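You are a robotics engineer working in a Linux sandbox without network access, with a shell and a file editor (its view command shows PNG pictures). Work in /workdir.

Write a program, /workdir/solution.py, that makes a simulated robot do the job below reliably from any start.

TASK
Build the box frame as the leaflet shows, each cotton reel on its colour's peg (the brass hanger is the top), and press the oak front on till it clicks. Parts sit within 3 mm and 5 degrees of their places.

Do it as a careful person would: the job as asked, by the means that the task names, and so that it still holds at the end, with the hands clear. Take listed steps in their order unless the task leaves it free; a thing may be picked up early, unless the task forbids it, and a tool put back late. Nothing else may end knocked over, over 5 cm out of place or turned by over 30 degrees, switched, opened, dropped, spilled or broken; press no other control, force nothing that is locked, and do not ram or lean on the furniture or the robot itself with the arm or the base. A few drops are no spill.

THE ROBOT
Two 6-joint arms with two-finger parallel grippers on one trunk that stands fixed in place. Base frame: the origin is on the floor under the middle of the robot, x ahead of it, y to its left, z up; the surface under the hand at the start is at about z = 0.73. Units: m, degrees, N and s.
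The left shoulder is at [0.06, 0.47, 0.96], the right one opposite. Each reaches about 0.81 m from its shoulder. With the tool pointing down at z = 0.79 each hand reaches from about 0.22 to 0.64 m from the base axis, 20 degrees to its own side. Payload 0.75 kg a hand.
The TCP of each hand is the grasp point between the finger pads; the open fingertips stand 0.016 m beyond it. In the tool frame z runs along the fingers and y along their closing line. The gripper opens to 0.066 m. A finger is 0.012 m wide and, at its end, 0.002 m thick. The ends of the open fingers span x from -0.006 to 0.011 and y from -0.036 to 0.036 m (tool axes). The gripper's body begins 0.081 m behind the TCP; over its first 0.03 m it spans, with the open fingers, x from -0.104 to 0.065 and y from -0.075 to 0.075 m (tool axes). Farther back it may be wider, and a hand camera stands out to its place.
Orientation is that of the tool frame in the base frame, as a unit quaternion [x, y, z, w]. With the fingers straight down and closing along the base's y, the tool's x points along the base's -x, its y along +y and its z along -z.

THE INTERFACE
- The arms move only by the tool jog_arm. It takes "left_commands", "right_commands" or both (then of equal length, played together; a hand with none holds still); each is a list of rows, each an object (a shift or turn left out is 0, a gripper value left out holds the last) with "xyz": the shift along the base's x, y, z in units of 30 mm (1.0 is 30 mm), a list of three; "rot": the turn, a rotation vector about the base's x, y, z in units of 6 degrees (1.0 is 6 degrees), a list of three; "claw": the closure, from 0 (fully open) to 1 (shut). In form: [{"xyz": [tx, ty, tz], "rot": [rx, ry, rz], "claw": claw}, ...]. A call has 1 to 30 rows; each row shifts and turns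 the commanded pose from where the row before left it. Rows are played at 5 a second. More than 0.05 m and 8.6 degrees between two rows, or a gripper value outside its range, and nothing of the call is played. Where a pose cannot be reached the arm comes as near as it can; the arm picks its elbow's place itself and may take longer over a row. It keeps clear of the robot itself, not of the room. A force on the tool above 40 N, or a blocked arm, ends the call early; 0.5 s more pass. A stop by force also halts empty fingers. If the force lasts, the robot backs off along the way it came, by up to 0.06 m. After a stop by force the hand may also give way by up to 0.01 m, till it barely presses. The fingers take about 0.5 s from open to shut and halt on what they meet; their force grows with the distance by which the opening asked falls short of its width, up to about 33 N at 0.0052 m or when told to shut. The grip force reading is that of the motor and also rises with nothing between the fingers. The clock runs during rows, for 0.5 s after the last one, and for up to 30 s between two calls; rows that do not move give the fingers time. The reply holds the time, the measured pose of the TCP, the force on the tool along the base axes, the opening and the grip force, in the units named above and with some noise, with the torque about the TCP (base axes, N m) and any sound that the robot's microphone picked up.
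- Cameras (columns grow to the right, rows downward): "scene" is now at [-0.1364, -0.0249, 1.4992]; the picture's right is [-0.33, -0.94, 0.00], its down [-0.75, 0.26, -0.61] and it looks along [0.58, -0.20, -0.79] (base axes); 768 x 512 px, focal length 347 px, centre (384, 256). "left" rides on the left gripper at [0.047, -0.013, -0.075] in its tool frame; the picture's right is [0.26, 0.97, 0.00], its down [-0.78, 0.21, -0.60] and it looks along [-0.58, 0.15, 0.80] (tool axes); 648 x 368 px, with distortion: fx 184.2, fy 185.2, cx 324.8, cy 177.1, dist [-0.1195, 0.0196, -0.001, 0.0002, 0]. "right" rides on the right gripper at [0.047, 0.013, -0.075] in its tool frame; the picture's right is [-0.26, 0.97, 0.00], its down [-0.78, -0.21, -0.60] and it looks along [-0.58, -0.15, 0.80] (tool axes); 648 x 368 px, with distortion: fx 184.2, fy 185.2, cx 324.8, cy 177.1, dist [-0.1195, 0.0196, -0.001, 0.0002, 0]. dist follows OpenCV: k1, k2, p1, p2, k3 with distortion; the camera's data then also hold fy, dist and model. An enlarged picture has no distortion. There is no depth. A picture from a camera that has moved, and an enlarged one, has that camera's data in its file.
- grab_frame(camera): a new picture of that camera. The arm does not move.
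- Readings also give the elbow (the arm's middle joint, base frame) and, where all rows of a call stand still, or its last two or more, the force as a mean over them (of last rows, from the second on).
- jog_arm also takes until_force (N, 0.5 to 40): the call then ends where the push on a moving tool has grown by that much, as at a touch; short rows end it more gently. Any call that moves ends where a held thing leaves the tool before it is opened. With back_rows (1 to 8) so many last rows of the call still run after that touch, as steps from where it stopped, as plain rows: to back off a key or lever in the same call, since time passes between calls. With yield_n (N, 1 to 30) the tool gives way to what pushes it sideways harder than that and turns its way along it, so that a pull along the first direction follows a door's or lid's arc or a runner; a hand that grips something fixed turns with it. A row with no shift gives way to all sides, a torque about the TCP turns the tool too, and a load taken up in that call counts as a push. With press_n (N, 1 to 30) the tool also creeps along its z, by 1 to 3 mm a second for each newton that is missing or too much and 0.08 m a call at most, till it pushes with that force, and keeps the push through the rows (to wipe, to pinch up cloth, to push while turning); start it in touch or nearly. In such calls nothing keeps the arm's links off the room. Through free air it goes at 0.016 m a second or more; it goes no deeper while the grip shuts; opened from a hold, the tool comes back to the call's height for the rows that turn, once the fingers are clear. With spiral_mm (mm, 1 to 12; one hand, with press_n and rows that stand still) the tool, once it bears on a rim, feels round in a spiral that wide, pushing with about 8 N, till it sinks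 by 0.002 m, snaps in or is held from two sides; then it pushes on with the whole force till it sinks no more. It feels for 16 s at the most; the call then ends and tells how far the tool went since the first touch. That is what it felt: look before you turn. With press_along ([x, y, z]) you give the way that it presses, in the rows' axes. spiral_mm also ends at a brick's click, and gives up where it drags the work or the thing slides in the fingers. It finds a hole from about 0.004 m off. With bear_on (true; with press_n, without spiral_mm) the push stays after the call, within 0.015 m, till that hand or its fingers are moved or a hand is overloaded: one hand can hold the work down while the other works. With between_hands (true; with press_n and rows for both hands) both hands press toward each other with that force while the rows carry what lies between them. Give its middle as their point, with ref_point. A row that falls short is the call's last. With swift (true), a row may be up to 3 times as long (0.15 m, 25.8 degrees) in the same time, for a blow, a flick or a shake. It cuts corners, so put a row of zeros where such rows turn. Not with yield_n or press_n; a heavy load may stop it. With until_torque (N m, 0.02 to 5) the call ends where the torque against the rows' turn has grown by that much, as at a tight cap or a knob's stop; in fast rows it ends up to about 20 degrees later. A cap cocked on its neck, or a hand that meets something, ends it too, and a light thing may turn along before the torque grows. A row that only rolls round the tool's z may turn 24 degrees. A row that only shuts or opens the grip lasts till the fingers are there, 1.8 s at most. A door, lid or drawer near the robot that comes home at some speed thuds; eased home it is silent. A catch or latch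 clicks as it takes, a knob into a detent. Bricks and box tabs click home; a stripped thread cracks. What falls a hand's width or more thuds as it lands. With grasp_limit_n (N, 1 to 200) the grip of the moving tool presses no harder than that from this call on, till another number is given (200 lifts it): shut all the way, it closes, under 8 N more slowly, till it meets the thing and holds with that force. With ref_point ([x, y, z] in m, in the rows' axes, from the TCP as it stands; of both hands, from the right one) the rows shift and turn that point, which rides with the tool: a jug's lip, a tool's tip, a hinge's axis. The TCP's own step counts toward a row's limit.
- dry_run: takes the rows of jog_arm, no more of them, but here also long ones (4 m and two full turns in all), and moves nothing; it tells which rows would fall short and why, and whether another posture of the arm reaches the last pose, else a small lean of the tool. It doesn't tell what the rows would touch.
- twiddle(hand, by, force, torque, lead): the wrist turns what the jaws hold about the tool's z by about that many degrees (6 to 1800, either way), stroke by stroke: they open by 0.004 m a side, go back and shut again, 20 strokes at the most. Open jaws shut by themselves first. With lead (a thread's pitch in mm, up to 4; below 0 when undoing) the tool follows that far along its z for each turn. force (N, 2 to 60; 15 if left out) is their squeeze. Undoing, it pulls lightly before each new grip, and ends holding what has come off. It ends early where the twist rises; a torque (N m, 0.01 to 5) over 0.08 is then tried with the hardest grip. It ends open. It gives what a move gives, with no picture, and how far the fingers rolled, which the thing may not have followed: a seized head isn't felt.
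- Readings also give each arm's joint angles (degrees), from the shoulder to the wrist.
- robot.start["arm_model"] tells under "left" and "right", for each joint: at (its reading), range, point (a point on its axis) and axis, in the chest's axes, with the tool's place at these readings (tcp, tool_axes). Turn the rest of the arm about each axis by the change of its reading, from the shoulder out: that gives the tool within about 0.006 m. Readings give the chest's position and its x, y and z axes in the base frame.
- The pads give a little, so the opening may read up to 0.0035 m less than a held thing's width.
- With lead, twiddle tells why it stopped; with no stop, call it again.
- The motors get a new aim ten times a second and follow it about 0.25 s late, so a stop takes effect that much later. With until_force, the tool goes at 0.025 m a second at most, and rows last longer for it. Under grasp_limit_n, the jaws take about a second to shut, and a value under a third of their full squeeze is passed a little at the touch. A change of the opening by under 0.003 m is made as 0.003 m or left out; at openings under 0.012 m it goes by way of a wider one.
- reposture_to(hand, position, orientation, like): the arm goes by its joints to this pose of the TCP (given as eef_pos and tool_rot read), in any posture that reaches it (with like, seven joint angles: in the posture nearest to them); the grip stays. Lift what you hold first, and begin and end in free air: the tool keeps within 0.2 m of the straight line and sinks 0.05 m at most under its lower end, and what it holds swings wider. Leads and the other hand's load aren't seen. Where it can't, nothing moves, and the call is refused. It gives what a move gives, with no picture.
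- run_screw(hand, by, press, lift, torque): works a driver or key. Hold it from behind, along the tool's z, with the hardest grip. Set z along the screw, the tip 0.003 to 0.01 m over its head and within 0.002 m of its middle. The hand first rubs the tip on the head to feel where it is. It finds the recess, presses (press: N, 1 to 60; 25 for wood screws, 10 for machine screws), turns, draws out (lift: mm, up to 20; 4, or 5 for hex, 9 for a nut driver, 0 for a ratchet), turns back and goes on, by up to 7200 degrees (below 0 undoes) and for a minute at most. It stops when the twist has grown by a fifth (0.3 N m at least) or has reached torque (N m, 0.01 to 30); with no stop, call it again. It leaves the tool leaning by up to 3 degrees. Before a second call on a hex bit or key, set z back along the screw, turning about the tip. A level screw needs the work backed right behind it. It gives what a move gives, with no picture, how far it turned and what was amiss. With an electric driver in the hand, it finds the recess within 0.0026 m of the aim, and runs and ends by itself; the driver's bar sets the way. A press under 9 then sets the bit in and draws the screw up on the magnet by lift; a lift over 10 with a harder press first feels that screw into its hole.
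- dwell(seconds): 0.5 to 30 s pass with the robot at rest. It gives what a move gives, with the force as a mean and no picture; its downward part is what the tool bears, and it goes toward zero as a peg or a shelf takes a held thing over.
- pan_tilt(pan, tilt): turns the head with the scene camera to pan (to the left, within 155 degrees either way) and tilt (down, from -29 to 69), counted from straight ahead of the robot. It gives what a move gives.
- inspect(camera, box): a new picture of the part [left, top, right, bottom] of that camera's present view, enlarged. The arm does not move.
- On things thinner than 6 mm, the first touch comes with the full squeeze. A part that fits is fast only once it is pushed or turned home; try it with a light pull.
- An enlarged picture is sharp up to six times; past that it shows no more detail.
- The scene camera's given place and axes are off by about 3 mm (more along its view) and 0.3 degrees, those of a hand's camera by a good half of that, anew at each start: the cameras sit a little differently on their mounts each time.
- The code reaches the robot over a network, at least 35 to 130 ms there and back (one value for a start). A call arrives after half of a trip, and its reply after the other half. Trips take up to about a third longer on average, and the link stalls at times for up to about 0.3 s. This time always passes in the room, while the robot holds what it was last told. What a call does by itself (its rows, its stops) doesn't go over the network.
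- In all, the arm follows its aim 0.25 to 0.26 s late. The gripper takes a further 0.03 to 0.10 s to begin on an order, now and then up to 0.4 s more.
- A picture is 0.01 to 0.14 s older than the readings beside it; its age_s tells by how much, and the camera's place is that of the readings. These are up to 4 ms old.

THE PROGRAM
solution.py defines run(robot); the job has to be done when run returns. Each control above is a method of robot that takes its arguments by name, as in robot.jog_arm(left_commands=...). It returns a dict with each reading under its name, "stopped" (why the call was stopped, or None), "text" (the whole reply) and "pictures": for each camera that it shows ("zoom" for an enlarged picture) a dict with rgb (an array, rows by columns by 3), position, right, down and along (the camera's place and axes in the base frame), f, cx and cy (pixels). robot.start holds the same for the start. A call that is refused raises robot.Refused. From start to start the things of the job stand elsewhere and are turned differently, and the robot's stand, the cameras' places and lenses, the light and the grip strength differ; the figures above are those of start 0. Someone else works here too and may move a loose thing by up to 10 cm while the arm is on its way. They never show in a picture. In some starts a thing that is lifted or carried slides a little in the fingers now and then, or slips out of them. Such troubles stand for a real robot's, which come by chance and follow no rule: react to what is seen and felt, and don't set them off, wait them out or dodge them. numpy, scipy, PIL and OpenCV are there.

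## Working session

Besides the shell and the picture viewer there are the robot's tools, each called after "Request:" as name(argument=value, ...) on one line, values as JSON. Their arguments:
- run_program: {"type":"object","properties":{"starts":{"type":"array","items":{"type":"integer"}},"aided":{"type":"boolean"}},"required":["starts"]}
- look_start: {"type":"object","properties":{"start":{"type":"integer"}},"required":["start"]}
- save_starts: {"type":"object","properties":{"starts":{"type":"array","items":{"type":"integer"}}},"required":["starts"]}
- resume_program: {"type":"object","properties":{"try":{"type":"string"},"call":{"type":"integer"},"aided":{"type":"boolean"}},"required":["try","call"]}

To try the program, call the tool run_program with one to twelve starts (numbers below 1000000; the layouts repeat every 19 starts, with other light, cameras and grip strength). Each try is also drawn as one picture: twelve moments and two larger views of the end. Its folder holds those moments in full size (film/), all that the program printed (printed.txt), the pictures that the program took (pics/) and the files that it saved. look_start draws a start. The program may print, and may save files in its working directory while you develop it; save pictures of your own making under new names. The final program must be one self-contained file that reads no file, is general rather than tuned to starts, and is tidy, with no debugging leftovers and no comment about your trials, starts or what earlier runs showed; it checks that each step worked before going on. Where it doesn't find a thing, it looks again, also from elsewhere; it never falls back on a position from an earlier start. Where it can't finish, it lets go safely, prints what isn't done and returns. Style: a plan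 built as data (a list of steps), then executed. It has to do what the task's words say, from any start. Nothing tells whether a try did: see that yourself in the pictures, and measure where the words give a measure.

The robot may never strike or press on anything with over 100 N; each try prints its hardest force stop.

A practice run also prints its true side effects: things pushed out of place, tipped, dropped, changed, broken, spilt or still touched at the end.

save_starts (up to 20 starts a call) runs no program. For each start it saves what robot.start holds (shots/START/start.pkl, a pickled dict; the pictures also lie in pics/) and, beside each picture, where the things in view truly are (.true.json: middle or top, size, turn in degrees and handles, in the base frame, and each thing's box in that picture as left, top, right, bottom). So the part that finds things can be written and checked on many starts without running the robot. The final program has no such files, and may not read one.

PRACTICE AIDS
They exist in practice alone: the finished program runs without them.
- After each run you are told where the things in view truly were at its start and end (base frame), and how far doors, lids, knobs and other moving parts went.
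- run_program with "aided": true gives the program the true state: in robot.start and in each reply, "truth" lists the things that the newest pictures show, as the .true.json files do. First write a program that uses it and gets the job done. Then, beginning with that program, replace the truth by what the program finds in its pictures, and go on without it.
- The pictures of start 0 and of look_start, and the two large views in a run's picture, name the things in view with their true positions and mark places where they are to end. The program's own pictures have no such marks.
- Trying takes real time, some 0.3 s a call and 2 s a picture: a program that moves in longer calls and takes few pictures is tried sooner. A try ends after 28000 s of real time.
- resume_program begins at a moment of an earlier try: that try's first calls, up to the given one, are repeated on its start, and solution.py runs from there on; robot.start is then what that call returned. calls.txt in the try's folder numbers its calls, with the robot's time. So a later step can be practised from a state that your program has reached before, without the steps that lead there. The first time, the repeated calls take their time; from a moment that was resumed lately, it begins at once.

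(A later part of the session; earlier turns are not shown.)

Request:
run_program(starts=[104,20,21,22,27,31,32,34,36,38], aided=true)

```text
start 104: the program ran to its end; ended at 833 s after 476 calls; force stops 0; side effects: none; picture: runs/032_start104/film.png
truly, at the start (base frame, m): box frame back middle [0.493, -0.065, 0.749], turned -179.0 degrees; long lining strip middle [0.518, 0.118, 0.757], turned -19.0 degrees; long lining strip middle [0.53, 0.152, 0.757], turned -19.0 degrees; short lining strip middle [0.542, 0.186, 0.757], turned -19.0 degrees; short lining strip middle [0.553, 0.22, 0.757], turned -19.0 degrees; long divider middle [0.565, 0.254, 0.752], turned -19.0 degrees; long divider middle [0.577, 0.288, 0.752], turned -19.0 degrees; short divider middle [0.589, 0.322, 0.752], turned -19.0 degrees; short divider middle [0.601, 0.356, 0.752], turned -19.0 degrees; red cotton reel middle [0.357, -0.473, 0.744], turned -65.0 degrees; orange cotton reel middle [0.402, -0.371, 0.744], turned -102.0 degrees; yellow cotton reel middle [0.34, -0.294, 0.744], turned -108.0 degrees; green cotton reel middle [0.413, -0.443, 0.744], turned -90.0 degrees; blue cotton reel middle [0.348, -0.236, 0.744], turned -87.0 degrees; purple cotton reel middle [0.401, -0.258, 0.744], turned -101.0 degrees; pink cotton reel middle [0.339, -0.344, 0.744], turned -94.0 degrees
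truly, at the end (base frame, m): box frame back middle [0.411, -0.045, 0.749], turned -178.0 degrees; long lining strip middle [0.414, -0.114, 0.761], turned -178.0 degrees; long lining strip middle [0.407, 0.053, 0.761], turned -178.0 degrees; short lining strip middle [0.51, -0.027, 0.761], turned -88.0 degrees; short lining strip middle [0.553, 0.22, 0.757], turned -19.0 degrees; long divider middle [0.409, -0.065, 0.772], turned 2.0 degrees; long divider middle [0.577, 0.288, 0.752], turned -19.0 degrees; short divider middle [0.589, 0.322, 0.752], turned -19.0 degrees; short divider middle [0.601, 0.356, 0.752], turned -19.0 degrees; red cotton reel middle [0.478, -0.083, 0.764], turned -128.0 degrees; orange cotton reel middle [0.413, -0.085, 0.764], turned 68.0 degrees; yellow cotton reel middle [0.348, -0.088, 0.764], turned -91.0 degrees; green cotton reel middle [0.392, -0.4, 0.744], turned -127.0 degrees; blue cotton reel middle [0.41, -0.03, 0.764], turned 111.0 degrees; purple cotton reel middle [0.346, -0.033, 0.764], turned -67.0 degrees; pink cotton reel middle [0.474, 0.026, 0.764], turned 25.0 degrees
119 DROP green reel
255 DROP black reel
417 DROP left lining
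457 DROP upper long divider
calls 476 real 981 cpu 155

start 20: the program ran to its end; ended at 572 s after 366 calls; force stops 0; side effects: rf across is still touched; picture: runs/032_start20/film.png
truly, at the start (base frame, m): box frame back middle [0.447, -0.05, 0.749], turned -89.0 degrees; long lining strip middle [0.582, 0.135, 0.757], turned -12.0 degrees; long lining strip middle [0.59, 0.17, 0.757], turned -12.0 degrees; short lining strip middle [0.597, 0.205, 0.757], turned -12.0 degrees; short lining strip middle [0.605, 0.24, 0.757], turned -12.0 degrees; long divider middle [0.612, 0.275, 0.752], turned -12.0 degrees; long divider middle [0.62, 0.31, 0.752], turned -12.0 degrees; short divider middle [0.628, 0.346, 0.752], turned -12.0 degrees; short divider middle [0.635, 0.381, 0.752], turned -12.0 degrees; red cotton reel middle [0.394, -0.506, 0.744], turned -55.0 degrees; orange cotton reel middle [0.404, -0.385, 0.744], turned -86.0 degrees; yellow cotton reel middle [0.489, -0.228, 0.744], turned -99.0 degrees; green cotton reel middle [0.413, -0.446, 0.744], turned -94.0 degrees; blue cotton reel middle [0.37, -0.215, 0.744], turned -85.0 degrees; purple cotton reel middle [0.409, -0.262, 0.744], turned 156.0 degrees; pink cotton reel middle [0.358, -0.261, 0.744], turned -102.0 degrees
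truly, at the end (base frame, m): box frame back middle [0.447, -0.05, 0.749], turned -89.0 degrees; long lining strip middle [0.494, -0.015, 0.763], turned -177.0 degrees; long lining strip middle [0.59, 0.171, 0.757], turned -12.0 degrees; short lining strip middle [0.597, 0.206, 0.757], turned -12.0 degrees; short lining strip middle [0.605, 0.241, 0.757], turned -12.0 degrees; long divider middle [0.613, 0.276, 0.752], turned -12.0 degrees; long divider middle [0.62, 0.311, 0.752], turned -12.0 degrees; short divider middle [0.391, 0.283, 0.995], turned -21.0 degrees; short divider middle [0.636, 0.382, 0.752], turned -12.0 degrees; red cotton reel middle [0.52, -0.216, 0.744], turned -151.0 degrees; orange cotton reel middle [0.487, -0.05, 0.764], turned 165.0 degrees; yellow cotton reel middle [0.488, -0.114, 0.764], turned 130.0 degrees; green cotton reel middle [0.431, 0.016, 0.764], turned -25.0 degrees; blue cotton reel middle [0.432, -0.05, 0.764], turned 173.0 degrees; purple cotton reel middle [0.433, -0.114, 0.764], turned 172.0 degrees; pink cotton reel middle [0.376, 0.014, 0.764], turned 63.0 degrees
41 DROP red reel
120 TROUBLE step 5 Lost the oak front is not where it was fit fetch take seize approach glance
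285 DROP white reel
316 DROP top lining
348 DROP left short divider
calls 366 real 682 cpu 94

start 21: the program ran to its end; ended at 1125 s after 656 calls; force stops 0; side effects: none; picture: runs/032_start21/film.png
truly, at the start (base frame, m): box frame back middle [0.46, -0.077, 0.749], turned 92.0 degrees; long lining strip middle [0.497, 0.111, 0.757], turned -5.0 degrees; long lining strip middle [0.499, 0.147, 0.757], turned -5.0 degrees; short lining strip middle [0.502, 0.183, 0.757], turned -5.0 degrees; short lining strip middle [0.505, 0.219, 0.757], turned -5.0 degrees; long divider middle [0.508, 0.255, 0.752], turned -5.0 degrees; long divider middle [0.511, 0.291, 0.752], turned -5.0 degrees; short divider middle [0.514, 0.327, 0.752], turned -5.0 degrees; short divider middle [0.516, 0.363, 0.752], turned -5.0 degrees; red cotton reel middle [0.417, -0.517, 0.744], turned -123.0 degrees; orange cotton reel middle [0.409, -0.364, 0.744], turned -101.0 degrees; yellow cotton reel middle [0.349, -0.304, 0.744], turned -94.0 degrees; green cotton reel middle [0.357, -0.471, 0.744], turned -117.0 degrees; blue cotton reel middle [0.347, -0.256, 0.744], turned -108.0 degrees; purple cotton reel middle [0.41, -0.26, 0.744], turned -88.0 degrees; pink cotton reel middle [0.419, -0.418, 0.744], turned -82.0 degrees
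truly, at the end (base frame, m): box frame back middle [0.396, -0.039, 0.749], turned 91.0 degrees; long lining strip middle [0.327, -0.041, 0.761], turned -89.0 degrees; long lining strip middle [0.495, -0.036, 0.761], turned -89.0 degrees; short lining strip middle [0.413, -0.137, 0.761], turned -179.0 degrees; short lining strip middle [0.409, 0.061, 0.761], turned 1.0 degrees; long divider middle [0.325, 0.297, 0.746], turned -59.0 degrees; long divider middle [0.504, 0.195, 0.76], turned 22.0 degrees; short divider middle [0.513, 0.329, 0.752], turned -5.0 degrees; short divider middle [0.521, 0.367, 0.752], turned -5.0 degrees; red cotton reel middle [0.358, -0.105, 0.764], turned 10.0 degrees; orange cotton reel middle [0.38, -0.056, 0.764], turned 89.0 degrees; yellow cotton reel middle [0.354, 0.025, 0.764], turned 40.0 degrees; green cotton reel middle [0.413, -0.103, 0.764], turned -52.0 degrees; blue cotton reel middle [0.411, -0.038, 0.764], turned 37.0 degrees; purple cotton reel middle [0.41, 0.027, 0.764], turned 48.0 degrees; pink cotton reel middle [0.468, -0.102, 0.764], turned -37.0 degrees
71 DROP orange reel
180 TROUBLE step 7 Lost the purple reel is not where it was fit fetch take seize approach glance
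268 DROP black reel
528 TROUBLE step 16 Awkward the upper long divider does not go in fit insert
skip 16 the upper long divider does not go in
608 DROP lower long divider
637 DROP right short divider
calls 656 real 1334 cpu 248

start 22: the program ran to its end; ended at 827 s after 469 calls; force stops 0; side effects: none; picture: runs/032_start22/film.png
truly, at the start (base frame, m): box frame back middle [0.524, -0.053, 0.749], turned -90.0 degrees; long lining strip middle [0.497, 0.144, 0.757], turned 20.0 degrees; long lining strip middle [0.485, 0.178, 0.757], turned 20.0 degrees; short lining strip middle [0.473, 0.211, 0.757], turned 20.0 degrees; short lining strip middle [0.461, 0.245, 0.757], turned 20.0 degrees; long divider middle [0.449, 0.279, 0.752], turned 20.0 degrees; long divider middle [0.436, 0.313, 0.752], turned 20.0 degrees; short divider middle [0.424, 0.347, 0.752], turned 20.0 degrees; short divider middle [0.412, 0.381, 0.752], turned 20.0 degrees; red cotton reel middle [0.337, -0.507, 0.744], turned -113.0 degrees; orange cotton reel middle [0.408, -0.385, 0.744], turned -90.0 degrees; yellow cotton reel middle [0.331, -0.307, 0.744], turned -78.0 degrees; green cotton reel middle [0.4, -0.435, 0.744], turned -81.0 degrees; blue cotton reel middle [0.358, -0.161, 0.744], turned -144.0 degrees; purple cotton reel middle [0.401, -0.281, 0.744], turned -66.0 degrees; pink cotton reel middle [0.364, -0.368, 0.744], turned -89.0 degrees
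truly, at the end (base frame, m): box frame back middle [0.424, -0.05, 0.749], turned -91.0 degrees; long lining strip middle [0.494, -0.051, 0.761], turned -91.0 degrees; long lining strip middle [0.326, -0.048, 0.761], turned 89.0 degrees; short lining strip middle [0.411, 0.049, 0.761], turned -1.0 degrees; short lining strip middle [0.408, -0.149, 0.761], turned 179.0 degrees; long divider middle [0.447, 0.282, 0.752], turned 20.0 degrees; long divider middle [0.381, -0.049, 0.766], turned 89.0 degrees; short divider middle [0.423, 0.349, 0.752], turned 20.0 degrees; short divider middle [0.411, 0.383, 0.752], turned 20.0 degrees; red cotton reel middle [0.465, 0.014, 0.764], turned 7.0 degrees; orange cotton reel middle [0.465, -0.05, 0.764], turned 0.0 degrees; yellow cotton reel middle [0.464, -0.115, 0.764], turned 162.0 degrees; green cotton reel middle [0.411, 0.015, 0.764], turned 7.0 degrees; blue cotton reel middle [0.41, -0.05, 0.764], turned -24.0 degrees; purple cotton reel middle [0.355, -0.221, 0.744], turned -66.0 degrees; pink cotton reel middle [0.356, 0.016, 0.764], turned 180.0 degrees
nodrop the purple reel is not where it was
179 TROUBLE step 7 Lost the purple reel is not where it was fit fetch take seize approach glance
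229 DROP black reel
412 DROP right lining
450 DROP lower long divider
calls 469 real 1021 cpu 179

start 27: the program ran to its end; ended at 915 s after 523 calls; force stops 0; side effects: none; picture: runs/032_start27/film.png
truly, at the start (base frame, m): box frame back middle [0.492, -0.109, 0.749], turned -173.0 degrees; long lining strip middle [0.429, 0.105, 0.757], turned 16.0 degrees; long lining strip middle [0.419, 0.139, 0.757], turned 16.0 degrees; short lining strip middle [0.409, 0.174, 0.757], turned 16.0 degrees; short lining strip middle [0.399, 0.209, 0.757], turned 16.0 degrees; long divider middle [0.389, 0.243, 0.752], turned 16.0 degrees; long divider middle [0.379, 0.278, 0.752], turned 16.0 degrees; short divider middle [0.369, 0.312, 0.752], turned 16.0 degrees; short divider middle [0.359, 0.347, 0.752], turned 16.0 degrees; red cotton reel middle [0.354, -0.549, 0.744], turned 50.0 degrees; orange cotton reel middle [0.358, -0.424, 0.744], turned 165.0 degrees; yellow cotton reel middle [0.28, -0.35, 0.744], turned -95.0 degrees; green cotton reel middle [0.288, -0.518, 0.744], turned -112.0 degrees; blue cotton reel middle [0.299, -0.231, 0.744], turned -121.0 degrees; purple cotton reel middle [0.341, -0.285, 0.744], turned -77.0 degrees; pink cotton reel middle [0.304, -0.398, 0.744], turned -80.0 degrees
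truly, at the end (base frame, m): box frame back middle [0.491, -0.108, 0.749], turned -173.0 degrees; long lining strip middle [0.498, -0.177, 0.761], turned 6.0 degrees; long lining strip middle [0.479, -0.011, 0.761], turned -174.0 degrees; short lining strip middle [0.588, -0.083, 0.761], turned 97.0 degrees; short lining strip middle [0.391, -0.105, 0.761], turned 97.0 degrees; long divider middle [0.388, 0.244, 0.752], turned 16.0 degrees; long divider middle [0.378, 0.278, 0.752], turned 16.0 degrees; short divider middle [0.515, -0.09, 0.78], turned 92.0 degrees; short divider middle [0.358, 0.348, 0.752], turned 16.0 degrees; red cotton reel middle [0.56, -0.141, 0.764], turned -47.0 degrees; orange cotton reel middle [0.52, -0.149, 0.762], turned 114.0 degrees; yellow cotton reel middle [0.431, -0.156, 0.764], turned -106.0 degrees; green cotton reel middle [0.553, -0.086, 0.764], turned 120.0 degrees; blue cotton reel middle [0.489, -0.094, 0.764], turned 105.0 degrees; purple cotton reel middle [0.425, -0.101, 0.764], turned 168.0 degrees; pink cotton reel middle [0.548, -0.031, 0.764], turned 30.0 degrees
83 DROP orange reel
314 DROP white reel
334 TROUBLE step 11 Trouble there is no room to slide the back pull_in shove g haul
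skip 11 there is no room to slide the back
425 DROP left lining
504 DROP left short divider
calls 523 real 1050 cpu 154

start 31: the program ran to its end; ended at 701 s after 442 calls; force stops 0; side effects: rf reel black on the floor; picture: runs/032_start31/film.png
truly, at the start (base frame, m): box frame back middle [0.482, -0.075, 0.749], turned -172.0 degrees; long lining strip middle [0.514, 0.12, 0.757], turned -10.0 degrees; long lining strip middle [0.52, 0.155, 0.757], turned -10.0 degrees; short lining strip middle [0.526, 0.191, 0.757], turned -10.0 degrees; short lining strip middle [0.532, 0.226, 0.757], turned -10.0 degrees; long divider middle [0.538, 0.262, 0.752], turned -10.0 degrees; long divider middle [0.545, 0.297, 0.752], turned -10.0 degrees; short divider middle [0.551, 0.333, 0.752], turned -10.0 degrees; short divider middle [0.557, 0.368, 0.752], turned -10.0 degrees; red cotton reel middle [0.334, -0.512, 0.744], turned -99.0 degrees; orange cotton reel middle [0.398, -0.39, 0.744], turned -76.0 degrees; yellow cotton reel middle [0.337, -0.296, 0.744], turned -86.0 degrees; green cotton reel middle [0.379, -0.474, 0.744], turned -93.0 degrees; blue cotton reel middle [0.363, -0.242, 0.744], turned -93.0 degrees; purple cotton reel middle [0.416, -0.249, 0.744], turned -90.0 degrees; pink cotton reel middle [0.342, -0.352, 0.744], turned -88.0 degrees
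truly, at the end (base frame, m): box frame back middle [0.412, -0.096, 0.749], turned -172.0 degrees; long lining strip middle [0.422, -0.165, 0.761], turned 8.0 degrees; long lining strip middle [0.399, 0.001, 0.761], turned 8.0 degrees; short lining strip middle [0.508, -0.068, 0.761], turned -82.0 degrees; short lining strip middle [0.532, 0.229, 0.757], turned -10.0 degrees; long divider middle [0.537, 0.264, 0.752], turned -10.0 degrees; long divider middle [0.545, 0.299, 0.752], turned -10.0 degrees; short divider middle [0.551, 0.335, 0.752], turned -10.0 degrees; short divider middle [0.557, 0.37, 0.752], turned -10.0 degrees; red cotton reel middle [0.483, -0.127, 0.764], turned -180.0 degrees; orange cotton reel middle [0.418, -0.136, 0.764], turned -61.0 degrees; yellow cotton reel middle [0.354, -0.145, 0.764], turned -75.0 degrees; green cotton reel middle [0.475, -0.072, 0.764], turned 34.0 degrees; blue cotton reel middle [0.41, -0.082, 0.764], turned 77.0 degrees; purple cotton reel middle [0.346, -0.091, 0.764], turned 0.0 degrees; pink cotton reel middle [0.338, -0.31, 0.742], turned -117.0 degrees
211 DROP pink reel
240 DROP black reel
391 DROP left lining
423 DROP upper long divider
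calls 442 real 835 cpu 113

start 32: the program ran to its end; ended at 637 s after 402 calls; force stops 0; side effects: rf along is still touched; picture: runs/032_start32/film.png
truly, at the start (base frame, m): box frame back middle [0.437, -0.135, 0.749], turned -93.0 degrees; long lining strip middle [0.395, 0.043, 0.757], turned 9.0 degrees; long lining strip middle [0.389, 0.078, 0.757], turned 9.0 degrees; short lining strip middle [0.384, 0.114, 0.757], turned 9.0 degrees; short lining strip middle [0.378, 0.149, 0.757], turned 9.0 degrees; long divider middle [0.372, 0.185, 0.752], turned 9.0 degrees; long divider middle [0.367, 0.221, 0.752], turned 9.0 degrees; short divider middle [0.361, 0.256, 0.752], turned 9.0 degrees; short divider middle [0.355, 0.292, 0.752], turned 9.0 degrees; red cotton reel middle [0.248, -0.522, 0.744], turned 137.0 degrees; orange cotton reel middle [0.306, -0.43, 0.744], turned -67.0 degrees; yellow cotton reel middle [0.243, -0.334, 0.744], turned -95.0 degrees; green cotton reel middle [0.322, -0.501, 0.744], turned -113.0 degrees; blue cotton reel middle [0.255, -0.242, 0.744], turned -104.0 degrees; purple cotton reel middle [0.293, -0.303, 0.744], turned 70.0 degrees; pink cotton reel middle [0.246, -0.387, 0.744], turned -122.0 degrees
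truly, at the end (base frame, m): box frame back middle [0.437, -0.135, 0.749], turned -93.0 degrees; long lining strip middle [0.506, -0.138, 0.761], turned 87.0 degrees; long lining strip middle [0.338, -0.13, 0.761], turned 87.0 degrees; short lining strip middle [0.384, 0.115, 0.757], turned 9.0 degrees; short lining strip middle [0.378, 0.151, 0.757], turned 9.0 degrees; long divider middle [0.372, 0.186, 0.752], turned 9.0 degrees; long divider middle [0.313, 0.267, 0.976], turned 14.0 degrees; short divider middle [0.361, 0.258, 0.752], turned 9.0 degrees; short divider middle [0.355, 0.293, 0.752], turned 9.0 degrees; red cotton reel middle [0.481, -0.072, 0.764], turned -13.0 degrees; orange cotton reel middle [0.477, -0.137, 0.764], turned 4.0 degrees; yellow cotton reel middle [0.474, -0.202, 0.764], turned -96.0 degrees; green cotton reel middle [0.426, -0.069, 0.764], turned 4.0 degrees; blue cotton reel middle [0.423, -0.134, 0.764], turned -93.0 degrees; purple cotton reel middle [0.419, -0.199, 0.764], turned 82.0 degrees; pink cotton reel middle [0.37, -0.066, 0.764], turned -69.0 degrees
133 DROP green reel
251 DROP black reel
348 DROP bottom lining
384 DROP lower long divider
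calls 402 real 804 cpu 113

start 34: the program ran to its end; ended at 672 s after 429 calls; force stops 0; side effects: none; picture: runs/032_start34/film.png
truly, at the start (base frame, m): box frame back middle [0.445, -0.079, 0.749], turned -94.0 degrees; long lining strip middle [0.327, 0.118, 0.757], turned -6.0 degrees; long lining strip middle [0.331, 0.154, 0.757], turned -6.0 degrees; short lining strip middle [0.334, 0.189, 0.757], turned -6.0 degrees; short lining strip middle [0.338, 0.225, 0.757], turned -6.0 degrees; long divider middle [0.341, 0.261, 0.752], turned -6.0 degrees; long divider middle [0.345, 0.297, 0.752], turned -6.0 degrees; short divider middle [0.349, 0.333, 0.752], turned -6.0 degrees; short divider middle [0.352, 0.368, 0.752], turned -6.0 degrees; red cotton reel middle [0.256, -0.462, 0.744], turned -82.0 degrees; orange cotton reel middle [0.311, -0.377, 0.744], turned -90.0 degrees; yellow cotton reel middle [0.241, -0.287, 0.744], turned -96.0 degrees; green cotton reel middle [0.301, -0.42, 0.744], turned -84.0 degrees; blue cotton reel middle [0.242, -0.172, 0.744], turned -83.0 degrees; purple cotton reel middle [0.294, -0.253, 0.744], turned -78.0 degrees; pink cotton reel middle [0.262, -0.367, 0.744], turned -96.0 degrees
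truly, at the end (base frame, m): box frame back middle [0.445, -0.079, 0.749], turned -94.0 degrees; long lining strip middle [0.514, -0.085, 0.761], turned 86.0 degrees; long lining strip middle [0.347, -0.071, 0.761], turned 86.0 degrees; short lining strip middle [0.347, 0.138, 0.748], turned -44.0 degrees; short lining strip middle [0.337, 0.227, 0.757], turned -6.0 degrees; long divider middle [0.341, 0.262, 0.752], turned -6.0 degrees; long divider middle [0.346, 0.296, 0.756], turned -6.0 degrees; short divider middle [0.348, 0.334, 0.752], turned -6.0 degrees; short divider middle [0.424, 0.227, 0.756], turned -5.0 degrees; red cotton reel middle [0.49, -0.017, 0.764], turned 124.0 degrees; orange cotton reel middle [0.311, -0.374, 0.744], turned -90.0 degrees; yellow cotton reel middle [0.48, -0.147, 0.764], turned -86.0 degrees; green cotton reel middle [0.436, -0.013, 0.764], turned 33.0 degrees; blue cotton reel middle [0.43, -0.078, 0.764], turned 108.0 degrees; purple cotton reel middle [0.426, -0.143, 0.764], turned -27.0 degrees; pink cotton reel middle [0.381, -0.009, 0.764], turned 95.0 degrees
74 DROP orange reel
252 DROP black reel
381 DROP left lining
410 DROP right short divider
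calls 429 real 795 cpu 108

start 36: the program ran to its end; ended at 959 s after 539 calls; force stops 0; side effects: none; picture: runs/032_start36/film.png
truly, at the start (base frame, m): box frame back middle [0.475, -0.182, 0.749], turned -97.0 degrees; long lining strip middle [0.486, -0.002, 0.757], turned -3.0 degrees; long lining strip middle [0.488, 0.034, 0.757], turned -3.0 degrees; short lining strip middle [0.49, 0.07, 0.757], turned -3.0 degrees; short lining strip middle [0.492, 0.106, 0.757], turned -3.0 degrees; long divider middle [0.494, 0.142, 0.752], turned -3.0 degrees; long divider middle [0.496, 0.178, 0.752], turned -3.0 degrees; short divider middle [0.498, 0.214, 0.752], turned -3.0 degrees; short divider middle [0.5, 0.25, 0.752], turned -3.0 degrees; red cotton reel middle [0.312, -0.561, 0.744], turned 37.0 degrees; orange cotton reel middle [0.366, -0.479, 0.744], turned -131.0 degrees; yellow cotton reel middle [0.306, -0.374, 0.744], turned -81.0 degrees; green cotton reel middle [0.363, -0.548, 0.744], turned -90.0 degrees; blue cotton reel middle [0.288, -0.209, 0.744], turned 160.0 degrees; purple cotton reel middle [0.307, -0.313, 0.744], turned -105.0 degrees; pink cotton reel middle [0.282, -0.431, 0.744], turned -102.0 degrees
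truly, at the end (base frame, m): box frame back middle [0.475, -0.182, 0.749], turned -97.0 degrees; long lining strip middle [0.545, -0.19, 0.761], turned 83.0 degrees; long lining strip middle [0.377, -0.169, 0.761], turned -97.0 degrees; short lining strip middle [0.473, -0.082, 0.761], turned 173.0 degrees; short lining strip middle [0.448, -0.278, 0.761], turned -7.0 degrees; long divider middle [0.488, -0.183, 0.766], turned -97.0 degrees; long divider middle [0.312, -0.089, 0.732], turned -101.0 degrees; short divider middle [0.498, 0.217, 0.752], turned -4.0 degrees; short divider middle [0.498, 0.256, 0.752], turned -4.0 degrees; red cotton reel middle [0.523, -0.123, 0.764], turned -135.0 degrees; orange cotton reel middle [0.516, -0.187, 0.764], turned -152.0 degrees; yellow cotton reel middle [0.508, -0.251, 0.764], turned -77.0 degrees; green cotton reel middle [0.469, -0.116, 0.764], turned -7.0 degrees; blue cotton reel middle [0.461, -0.18, 0.764], turned 147.0 degrees; purple cotton reel middle [0.452, -0.245, 0.764], turned -110.0 degrees; pink cotton reel middle [0.415, -0.109, 0.764], turned -124.0 degrees
153 DROP blue reel
230 DROP black reel
275 TROUBLE step 11 Trouble there is no room to slide the back pull_in shove g haul
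skip 11 there is no room to slide the back
493 DROP lower long divider
520 DROP right short divider
calls 539 real 1214 cpu 265

start 38: the program ran to its end; ended at 538 s after 360 calls; force stops 0; side effects: none; picture: runs/032_start38/film.png
truly, at the start (base frame, m): box frame back middle [0.356, -0.127, 0.749], turned -94.0 degrees; long lining strip middle [0.426, 0.07, 0.757], turned -3.0 degrees; long lining strip middle [0.429, 0.106, 0.757], turned -3.0 degrees; short lining strip middle [0.431, 0.142, 0.757], turned -3.0 degrees; short lining strip middle [0.433, 0.178, 0.757], turned -3.0 degrees; long divider middle [0.435, 0.214, 0.752], turned -3.0 degrees; long divider middle [0.437, 0.25, 0.752], turned -3.0 degrees; short divider middle [0.439, 0.285, 0.752], turned -3.0 degrees; short divider middle [0.442, 0.321, 0.752], turned -3.0 degrees; red cotton reel middle [0.352, -0.586, 0.744], turned -100.0 degrees; orange cotton reel middle [0.302, -0.423, 0.744], turned -105.0 degrees; yellow cotton reel middle [0.254, -0.362, 0.744], turned -87.0 degrees; green cotton reel middle [0.307, -0.526, 0.744], turned -154.0 degrees; blue cotton reel middle [0.25, -0.314, 0.744], turned -90.0 degrees; purple cotton reel middle [0.307, -0.288, 0.744], turned -14.0 degrees; pink cotton reel middle [0.229, -0.415, 0.744], turned -89.0 degrees
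truly, at the end (base frame, m): box frame back middle [0.356, -0.126, 0.749], turned -94.0 degrees; long lining strip middle [0.426, -0.131, 0.761], turned -94.0 degrees; long lining strip middle [0.43, 0.106, 0.757], turned -4.0 degrees; short lining strip middle [0.431, 0.142, 0.757], turned -3.0 degrees; short lining strip middle [0.433, 0.178, 0.757], turned -3.0 degrees; long divider middle [0.415, -0.015, 0.757], turned 56.0 degrees; long divider middle [0.437, 0.25, 0.752], turned -3.0 degrees; short divider middle [0.439, 0.286, 0.752], turned -3.0 degrees; short divider middle [0.442, 0.322, 0.752], turned -3.0 degrees; red cotton reel middle [0.439, -0.622, 0.742], turned 39.0 degrees; orange cotton reel middle [0.397, -0.129, 0.764], turned -70.0 degrees; yellow cotton reel middle [0.393, -0.194, 0.764], turned -46.0 degrees; green cotton reel middle [0.346, -0.06, 0.764], turned -99.0 degrees; blue cotton reel middle [0.342, -0.126, 0.764], turned -55.0 degrees; purple cotton reel middle [0.337, -0.191, 0.764], turned 18.0 degrees; pink cotton reel middle [0.291, -0.057, 0.764], turned -33.0 degrees
39 DROP red reel
229 DROP black reel
313 DROP bottom lining
341 DROP upper long divider
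calls 360 real 676 cpu 98
```

```bash
cd /workdir && ls dev runs | head -100 && wc -l dev/*.py && cat dev/build.py
```

```text
dev:
a_geom.py
b_solids.py
build.py
bundle.py
c_shapes.py
d_vision.py
e_finder.py
ed.py
f_belief.py
g_robot.py
h_kinds.py
i_bench.py
j_planner.py
k_worker.py
l_builder.py
layouts
m_plan.py
mont.py
par.py
refit.py
sim.py
tools.py
x_base.py
x_base2.py
x_collect.py
x_dev.py
x_drop.py
x_f2.py
x_f3.py
x_f4.py
x_front.py
x_joint.py
x_main.py
x_survey.py

runs:
002_start1
003_start0
004_start0
005_start0
006_start18
006_start3
006_start5
007_start24
007_start3
008_start3
009_start5
010_start5
011_start5
012_start5
013_start24
014_start5
015_start5
016_start5
017_start5
018_start5
019_start5
020_start20
020_start21
020_start22
020_start27
020_start28
020_start31
020_start32
020_start34
020_start36
020_start38
021_start38
021_start5
022_start39
022_start40
022_start41
022_start46
022_start51
022_start53
022_start55
022_start57
023_start40
024_start40
025_start40
026_start40
027_start40
028_start40
029_start40
030_start39
030_start46
030_start53
030_start66
031_start100
031_start101
031_start102
031_start103
031_start104
031_start105
031_start106
031_start107
031_start108
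031_start109
031_start110
   155 dev/a_geom.py
   126 dev/b_solids.py
     4 dev/build.py
    23 dev/bundle.py
   104 dev/c_shapes.py
   188 dev/d_vision.py
   138 dev/e_finder.py
     5 dev/ed.py
    86 dev/f_belief.py
   158 dev/g_robot.py
    72 dev/h_kinds.py
   192 dev/i_bench.py
   193 dev/j_planner.py
   276 dev/k_worker.py
   236 dev/l_builder.py
    44 dev/m_plan.py
    13 dev/mont.py
    87 dev/par.py
    17 dev/refit.py
    42 dev/sim.py
   102 dev/tools.py
    43 dev/x_base.py
    32 dev/x_base2.py
    27 dev/x_collect.py
    89 dev/x_dev.py
    15 dev/x_drop.py
    46 dev/x_f2.py
    29 dev/x_f3.py
    16 dev/x_f4.py
    43 dev/x_front.py
    14 dev/x_joint.py
    20 dev/x_main.py
     3 dev/x_survey.py
  2638 total
#!/usr/bin/env python3
import sys,glob
fs=sorted(glob.glob('/workdir/dev/[a-w]_*.py'))+['/workdir/dev/'+f for f in sys.argv[1:]]
s=''.join(open(f).read() for f in fs); compile(s,'solution.py','exec'); open('/workdir/solution.py','w').write(s); print(len(s.splitlines()),'lines')
```

```bash
cd /workdir && cat dev/a_geom.py dev/b_solids.py dev/c_shapes.py
```

```text
import contextlib
import itertools
from collections import namedtuple
from functools import lru_cache

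import cv2
import numpy as np
from scipy.linalg import block_diag
from scipy.ndimage import gaussian_filter1d, maximum_filter1d
from scipy.spatial import ConvexHull
from scipy.spatial.transform import Rotation

MM, DEG = 0.001, np.pi / 180
TABLE = 0.73
UP = np.array([0.0, 0.0, 1.0])


class Trouble(Exception):
    """A step did not go as planned."""


class Awkward(Trouble):
    """A thing lies, or is held, so that it cannot be brought where it should go."""


class Lost(Trouble):
    """A thing is not where it was believed to be."""

    def __init__(self, thing):
        super().__init__(f"the {thing.name} is not where it was")
        self.thing = thing


# ---------------------------------------------------------------- poses (4 x 4 matrices)

def pose(shift=(0, 0, 0), turn=(0, 0, 0)):
    """The pose with this shift and this rotation vector."""
    T = np.eye(4)
    T[:3, :3] = cv2.Rodrigues(np.array(turn, float))[0]
    T[:3, 3] = shift
    return T


def shift(x=0.0, y=0.0, z=0.0):
    return pose((x, y, z))


def turn(x=0.0, y=0.0, z=0.0):
    return pose(turn=(x, y, z))


def inv(T):
    out = np.eye(4)
    out[:3, :3] = T[:3, :3].T
    out[:3, 3] = -T[:3, 3] @ T[:3, :3]
    return out


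def apply(T, points):
    return np.asarray(points) @ T[:3, :3].T + T[:3, 3]


def norm(v):
    return np.linalg.norm(v, axis=-1)


def unit(v):
    return v / np.maximum(norm(v), 1e-12)[..., None]


def nudged(T, step):
    """T shifted by step[:3] and turned about its own origin by step[3:], both in the outer frame."""
    out = pose(turn=step[3:]) @ T
    out[:3, 3] = T[:3, 3] + step[:3]
    return out


def step_between(A, B):
    """The step with nudged(A, step) == B."""
    return np.r_[B[:3, 3] - A[:3, 3], Rotation.from_matrix(B[:3, :3] @ A[:3, :3].T).as_rotvec()]


def yaw_of(T):
    return np.arctan2(T[1, 0], T[0, 0])


def on_table(x, y, yaw):
    return pose((x, y, TABLE), (0, 0, yaw))


def between(*poses, pitch=0.02):
    """Poses in short steps along straight lines from each pose to the next."""
    path = [poses[0]]
    for A, B in zip(poses, poses[1:]):
        step = step_between(A, B)
        count = 1 + int((norm(step[:3]) + 0.12 * norm(step[3:])) / pitch)
        path += [nudged(A, step * (k + 1) / count) for k in range(count)]
    return path


# ---------------------------------------------------------------- the arms' kinematics

UPPER_ARM, FOREARM, HAND, ELBOW_BEND = 0.3061, 0.3002, 0.2001, 11.16 * DEG
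SHOULDER = {"left": np.array([0.06, 0.47, 0.96]), "right": np.array([0.06, -0.47, 0.96])}
JOINT_SIGN = {"left": np.array([-1, 1, 1, -1, 1, -1]), "right": np.ones(6)}
JOINT_LOW = np.array([-175, -104, 2, -175, -105, -175]) * DEG
JOINT_HIGH = np.array([175, 70, 178, 175, 126, 175]) * DEG


def joint_frames(side, q):
    """The frames of the six links, each at its joint, and of the tool."""
    waist = pose(SHOULDER[side], (0, 0, q[0]))
    upper = waist @ turn(y=q[1] + ELBOW_BEND)
    fore = upper @ pose((0, 0, UPPER_ARM), (0, q[2] - ELBOW_BEND, 0))
    roll = fore @ pose((0, 0, FOREARM), (0, 0, q[3]))
    wrist = roll @ turn(y=q[4])
    hand = wrist @ turn(z=q[5])
    return [waist, upper, fore, roll, wrist, hand, hand @ shift(z=HAND)]


def forward(side, q):
    return joint_frames(side, q)[-1]


def jacobian(side, q):
    frames = joint_frames(side, q)
    axes = np.array([F[:3, k] for F, k in zip(frames, (2, 1, 1, 2, 1, 2))])
    levers = frames[-1][:3, 3] - np.array([F[:3, 3] for F in frames[:6]])
    return np.hstack([np.cross(axes, levers), axes]).T


def inverse(side, T, near=None):
    """Joint angles (elbow up) for a tool pose, or None beyond the reach; the limits are not checked."""
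    x, y, z = T[:3, 3] - HAND * T[:3, 2] - SHOULDER[side]
    bend = (x * x + y * y + z * z - UPPER_ARM ** 2 - FOREARM ** 2) / (2 * UPPER_ARM * FOREARM)
    if abs(bend) > 1:
        return None
    bend = np.arccos(bend)
    lean = np.arctan2(np.hypot(x, y), z) - np.arctan2(FOREARM * np.sin(bend), UPPER_ARM + FOREARM * np.cos(bend))
    waist = np.arctan2(y, x)
    W = (turn(z=waist) @ turn(y=lean + bend))[:3, :3].T @ T[:3, :3]
    q = np.array([waist, lean - ELBOW_BEND, bend + ELBOW_BEND, np.arctan2(W[1, 2], W[0, 2]),
                  np.arccos(np.clip(W[2, 2], -1, 1)), np.arctan2(W[2, 1], -W[2, 0])])
    if near is not None:
        q += np.round((near - q) / (2 * np.pi)) * 2 * np.pi
    return q


def read_joints(side, reading):
    """The joint angles that agree best with the coarse angles and the fine position in a reading."""
    q = np.delete(reading[side + "_joint angles"], 2) * DEG * JOINT_SIGN[side]
    T = pose(reading[side + "_eef_pos"], Rotation.from_quat(reading[side + "_tool_rot"]).as_rotvec())
    weight = np.repeat([1 / (0.04 * MM), 1 / (0.06 * DEG), 1 / (0.05 * DEG)], [3, 3, 6])
    slopes = np.vstack([jacobian(side, q), np.eye(6)]) * weight[:, None]
    return q + np.linalg.lstsq(slopes, np.r_[step_between(forward(side, q), T), np.zeros(6)] * weight, rcond=None)[0]


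# ---------------------------------------------------------------- bodies made of convex solids

COLOURS = {
    "table": (150, 142, 130), "wall": (88, 102, 108), "paper": (255, 250, 240), "robot": (52, 50, 48),
    "board": (120, 89, 57), "beech": (208, 158, 102), "felt": (176, 166, 142), "brass": (140, 106, 32),
    "paint": (230, 226, 212), "walnut": (100, 64, 44), "birch": (205, 168, 102), "oak": (185, 136, 70),
    "rack": (125, 105, 73), "hole": (55, 40, 25), "red": (178, 55, 46), "orange": (238, 135, 53),
    "yellow": (228, 198, 62), "green": (80, 146, 66), "blue": (63, 86, 160), "purple": (120, 71, 144),
    "pink": (246, 154, 182), "black": (68, 62, 56), "white": (245, 240, 232),
}
REEL_COLOURS = ("red", "orange", "yellow", "green", "blue", "purple", "pink", "black", "white")


class Solid:
    """The convex hull of some points, in one material."""

    def __init__(self, points, material):
        self.points, self.material, self.colour = np.array(points, float), material, np.log(COLOURS[material])
        hull = ConvexHull(self.points)
        _, first, face = np.unique(np.round(hull.equations * [1e3, 1e3, 1e3, 1e4] + 0.123), axis=0,
                                   return_index=True, return_inverse=True)
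        face = face.ravel()
        self.planes = hull.equations[first]
        self.edges = np.array([(*np.delete(corners, k), face[i], face[j]) for i, corners in enumerate(hull.simplices)
                               for k, j in enumerate(hull.neighbors[i]) if i < j and face[i] != face[j]])
        self.low, self.high = self.points.min(0), self.points.max(0)


class Body:
    """A rigid thing, with points along its edges to match against pictures."""

    def __init__(self, parts, spacing=3 * MM):
        self.parts, self.solids = parts, [Solid(*part) for part in parts]
        self.corners = np.vstack([s.points for s in self.solids])
        self.low, self.high = self.corners.min(0), self.corners.max(0)
        ends, shares, normals, lengths, first = [], [], [], [], 0
        for s in self.solids:
            for a, b, f, g in s.edges:
                length = norm(s.points[a] - s.points[b])
                count = max(1, round(length / spacing))
                shares += list((np.arange(count) + 0.5) / count)
                ends += [(first + a, first + b)] * count
                normals += [s.planes[[f, g], :3]] * count
                lengths += [length / count] * count
            first += len(s.points)
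        self.ends, self.shares = np.array(ends), np.array(shares)[:, None]
        self.normals, self.lengths = np.array(normals), np.array(lengths)
        a, b = self.corners[self.ends.T]
        self.points, self.tangents = a + self.shares * (b - a), unit(b - a)
        self.probes = np.vstack([self.corners, self.points])

    def gap(self, points, far):
        """How near the points come to the body (below 0: inside it); far if they keep at least that far off."""
        points = points[((points > self.low - far) & (points < self.high + far)).all(1)]
        if not len(points):
            return far
        return min(far, *((points @ s.planes[:, :3].T + s.planes[:, 3]).max(1).min() for s in self.solids))


def clearance(points, scene, far=0.03):
    """The least gap between some points and a list of (body, pose)."""
    low, high, least = points.min(0), points.max(0), far
    for body, T in scene:
        middle, half = apply(T, (body.low + body.high) / 2), np.abs(T[:3, :3]) @ (body.high - body.low) / 2 + far
        if (middle - half < high).all() and (middle + half > low).all():
            least = min(least, body.gap((points - T[:3, 3]) @ T[:3, :3], far))
    return least


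def meets_box(origin, slope, low, high):
    a, b = (low - origin) * slope, (high - origin) * slope
    return np.maximum(np.minimum(a, b).max(1), 0) <= np.maximum(a, b).min(1)


def cast(eye, rays, scene):
    """Follow rays into a list of (body, pose) on the table: distance, expected log colour, index (-1: table)."""
    depth = np.where(rays[:, 2] < -1e-6, (TABLE - 0.02 - eye[2]) / np.minimum(rays[:, 2], -1e-6), 1e3)
    colour = np.tile(np.log(COLOURS["table"]), (len(rays), 1))
    owner = np.full(len(rays), -1)
    for index, (body, T) in enumerate(scene):
        origin, ways = apply(inv(T), eye), rays @ T[:3, :3]
        slope = 1 / np.where(np.abs(ways) < 1e-12, 1e-12, ways)
        near = np.flatnonzero(meets_box(origin, slope, body.low, body.high))
        slope = slope[near]
        for solid in body.solids if len(near) else ():
            ids = near[meets_box(origin, slope, solid.low, solid.high)]
            if not len(ids):
                continue
            rate = ways[ids] @ solid.planes[:, :3].T
            t = -(solid.planes[:, :3] @ origin + solid.planes[:, 3]) / np.where(rate == 0, 1e-12, rate)
            entries = np.where(rate < 0, t, -np.inf)
            entry = entries.max(1)
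            hit = (entry > 0) & (entry < np.where(rate >= 0, t, np.inf).min(1)) & (entry < depth[ids])
            upward = solid.planes[entries[hit].argmax(1), :3] @ T[2, :3]
            ids = ids[hit]
            depth[ids], owner[ids] = entry[hit], index
            colour[ids] = solid.colour + 0.42 * (upward[:, None] - 1)
    return depth, colour, owner


def block(x0, x1, y0, y1, z0, z1):
    return list(itertools.product((x0, x1), (y0, y1), (z0, z1)))


def slabs(*layers):
    """The corners of centred rectangles, each given as (half x, half y, z)."""
    return [(i * x, j * y, z) for x, y, z in layers for i in (-1, 1) for j in (-1, 1)]


def lathe(rings, x=0.0, y=0.0, count=24):
    """The corners of circles about one upright axis, each given as (radius, z)."""
    grow = 1 + (np.pi / count) ** 2 / 3
    return [(x + grow * r * np.cos(a), y + grow * r * np.sin(a), z)
            for r, z in rings for a in np.arange(count) * 2 * np.pi / count]


def moulding(half_x, half_y, profile):
    """The four mitred sides of a rectangular frame; the profile is (outward from the half sizes, z)."""
    return ([[(i * (half_x + d), j * (half_y + d), z) for d, z in profile for j in (-1, 1)] for i in (-1, 1)]
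            + [[(i * (half_x + d), j * (half_y + d), z) for d, z in profile for i in (-1, 1)] for j in (-1, 1)])


def millimetres(parts):
    return [(np.array(points, float) * MM, material) for points, material in parts]


# ---------------------------------------------------------------- the kit, its rack, the room and the hands (mm)

PEGS = [(x, y) for y in (55, 0, -55) for x in (-65, 0, 65)]


def back_shape():
    """The origin is under the middle of the board; x runs along it and y toward the hanger."""
    rim = moulding(100, 85, [(3.2, 10), (3.2, 18.3), (7.8, 18.3), (7.8, 10)])
    pegs = [lathe([(2.95, 20), (2.95, 35.8), (1.7, 38)], x, y, 16) for x, y in PEGS]
    return millimetres([(slabs((122, 106.8, 2.7), (122, 106.8, 9.8)), "board"),
                        (slabs((94.5, 79.5, 10), (94.5, 79.5, 19), (93.5, 78.5, 20)), "felt"),
                        (lathe([(14.7, 2), (14.7, 3.2)], 0, 121.5, 16) + block(-22.3, 22.3, 106, 107, 2, 3.2), "brass")]
                       + [(points, "oak") for points in rim] + [(points, "beech") for points in pegs])


def strip_shape(material, thickness, middles, ends):
    """A strip along x about its centre, from the right halves of its middle pieces and its right end pieces."""
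    outlines = [half + [(-x, z) for x, z in half] for half in middles]
    outlines += [[(side * x, z) for x, z in piece] for piece in ends for side in (-1, 1)]
    return millimetres([([(x, side * thickness / 2, z) for x, z in outline for side in (-1, 1)], material)
                        for outline in outlines])


def lining_shape(end, notch):
    return strip_shape("paint", 8, [[(end, 7), (end, -20.6), (end - 1.5, -21)],
                                    [(notch - 2.8, 7), (notch - 2.8, 17.3), (notch - 4.2, 21)]],
                       [[(notch + 2.8, 7), (notch + 2.8, 17.3), (notch + 4.2, 21), (end, 21), (end, 7)]])


def long_divider_shape():
    return strip_shape("walnut", 5, [[(94.25, -0.2), (94.25, -13.2), (92.45, -16)],
                                     [(29.5, -0.2), (29.5, 13), (28.15, 16)]],
                       [[(35.5, -0.2), (35.5, 13), (36.85, 16), (94.25, 16), (94.25, -0.2)],
                        [(94.25, 16), (103, 16), (103, 3.4), (94.25, 3.4)]])


def short_divider_shape():
    return strip_shape("birch", 5, [[(79.25, 0.2), (79.25, 16)], [(24.5, 0.2), (24.5, -13), (23.15, -16)]],
                       [[(30.5, 0.2), (30.5, -13), (31.85, -16), (77.45, -16), (79.25, -13), (79.25, 0.2)],
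                        [(79.25, 16), (88, 16), (88, 3.4), (79.25, 3.4)]])


def reel_shape(colour):
    return millimetres([(lathe([(13, -13.9), (13, -10)]), "beech"), (lathe([(13, 10), (13, 13.9)]), "beech"),
                        (lathe([(12.15, -10), (12.15, 10)]), colour),
                        (lathe([(11.05, -13.95), (11.05, 13.95)]), colour),
                        (lathe([(3.75, -14), (3.75, 14)], count=12), "hole")])


def front_shape():
    walls = moulding(122, 107, [(0, 0), (0, 46.5), (-12.2, 46.5), (-12.2, 0)])
    rim = moulding(122, 107, [(0, 46.5), (0, 54), (-21.8, 54), (-24, 51.8), (-24, 46.5)])
    return millimetres([(points, "oak") for points in walls + rim])


RACK_SLOTS = (np.arange(8) - 3.5) * 36


def rack_shape():
    gaps = np.repeat([4.7, 3.2], 4)
    teeth = [block(x - 5.5, x + 5.5, a, b, 6, 15.5) for x in (-55, 55)
             for a, b in zip([-142, *(RACK_SLOTS + gaps)], [*(RACK_SLOTS - gaps), 140.5])]
    return millimetres([(points, "rack") for points in [block(-65, 65, -142, 140.5, 0, 6)] + teeth])


def leaflet_shape():
    """The sheet, then its title and figures. The origin is the middle of its foot; it leans back toward +x."""
    figures = [block(-0.5, 0, y - 32, y + 32, z - 28, z + 28) for y in (-135, 0, 135) for z in (45, 212)]
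    parts = [(block(0, 3, -210, 210, 0, 300), "paper"), (block(-0.5, 0, -190, 195, 268, 288), "table")]
    return moved(millimetres(parts + [(points, "rack") for points in figures]), turn(y=30 * DEG))


def moved(parts, T):
    return [(apply(T, points), material) for points, material in parts]


def finger_shape(width):
    """In the tool's frame, at this opening."""
    tip = [(x, y, 15.9) for x in (-2.06, 7.82) for y in (0, 1.76)]
    root = [(-21.8, 5.4, -40), (24, 5.4, -40), (-21.8, 26, -40), (19, 26, -40)]
    return millimetres([([(x, side * (width / MM / 2 + y), z) for x, y, z in tip + root], "robot") for side in (-1, 1)])


@lru_cache(None)
def hand_body(opening):
    """The hand at an opening in whole mm, with its two cameras."""
    knuckle = [(x, y, z) for x, z in ((21, -33), (31, -48), (27, -66), (-20, -33), (-27, -66)) for y in (5, 30)]
    knuckles = [[(x, side * (opening / 2 + y), z) for x, y, z in knuckle] for side in (-1, 1)]
    blocks = [block(-30, 32, -78, 78, -115, -66), block(30, 65, -32, 32, -115, -78),
              block(-104, -30, -26, 26, -145, -82), block(-45, 45, -45, 45, -230, -115)]
    return Body(finger_shape(opening * MM) + millimetres([(points, "robot") for points in knuckles + blocks]), 8 * MM)


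def blocks_body(material, *sizes, spacing=10 * MM):
    return Body(millimetres([(block(*size), material) for size in sizes]), spacing)


LINK = blocks_body("robot", (-35, 35, -40, 40, -25, 310), spacing=30 * MM)
TABLE_TOP = blocks_body("table", (-500, 2000, -2000, 2000, 600, 730), spacing=9)
TRUNK = blocks_body("robot", (-400, 167, -600, 600, 700, 835), (-40, 135, -560, -380, 835, 1000),
                    (-40, 135, 380, 560, 835, 1000), spacing=9)
WALL = blocks_body("wall", (-300, 1000, -300, 0, 0, 900))
```

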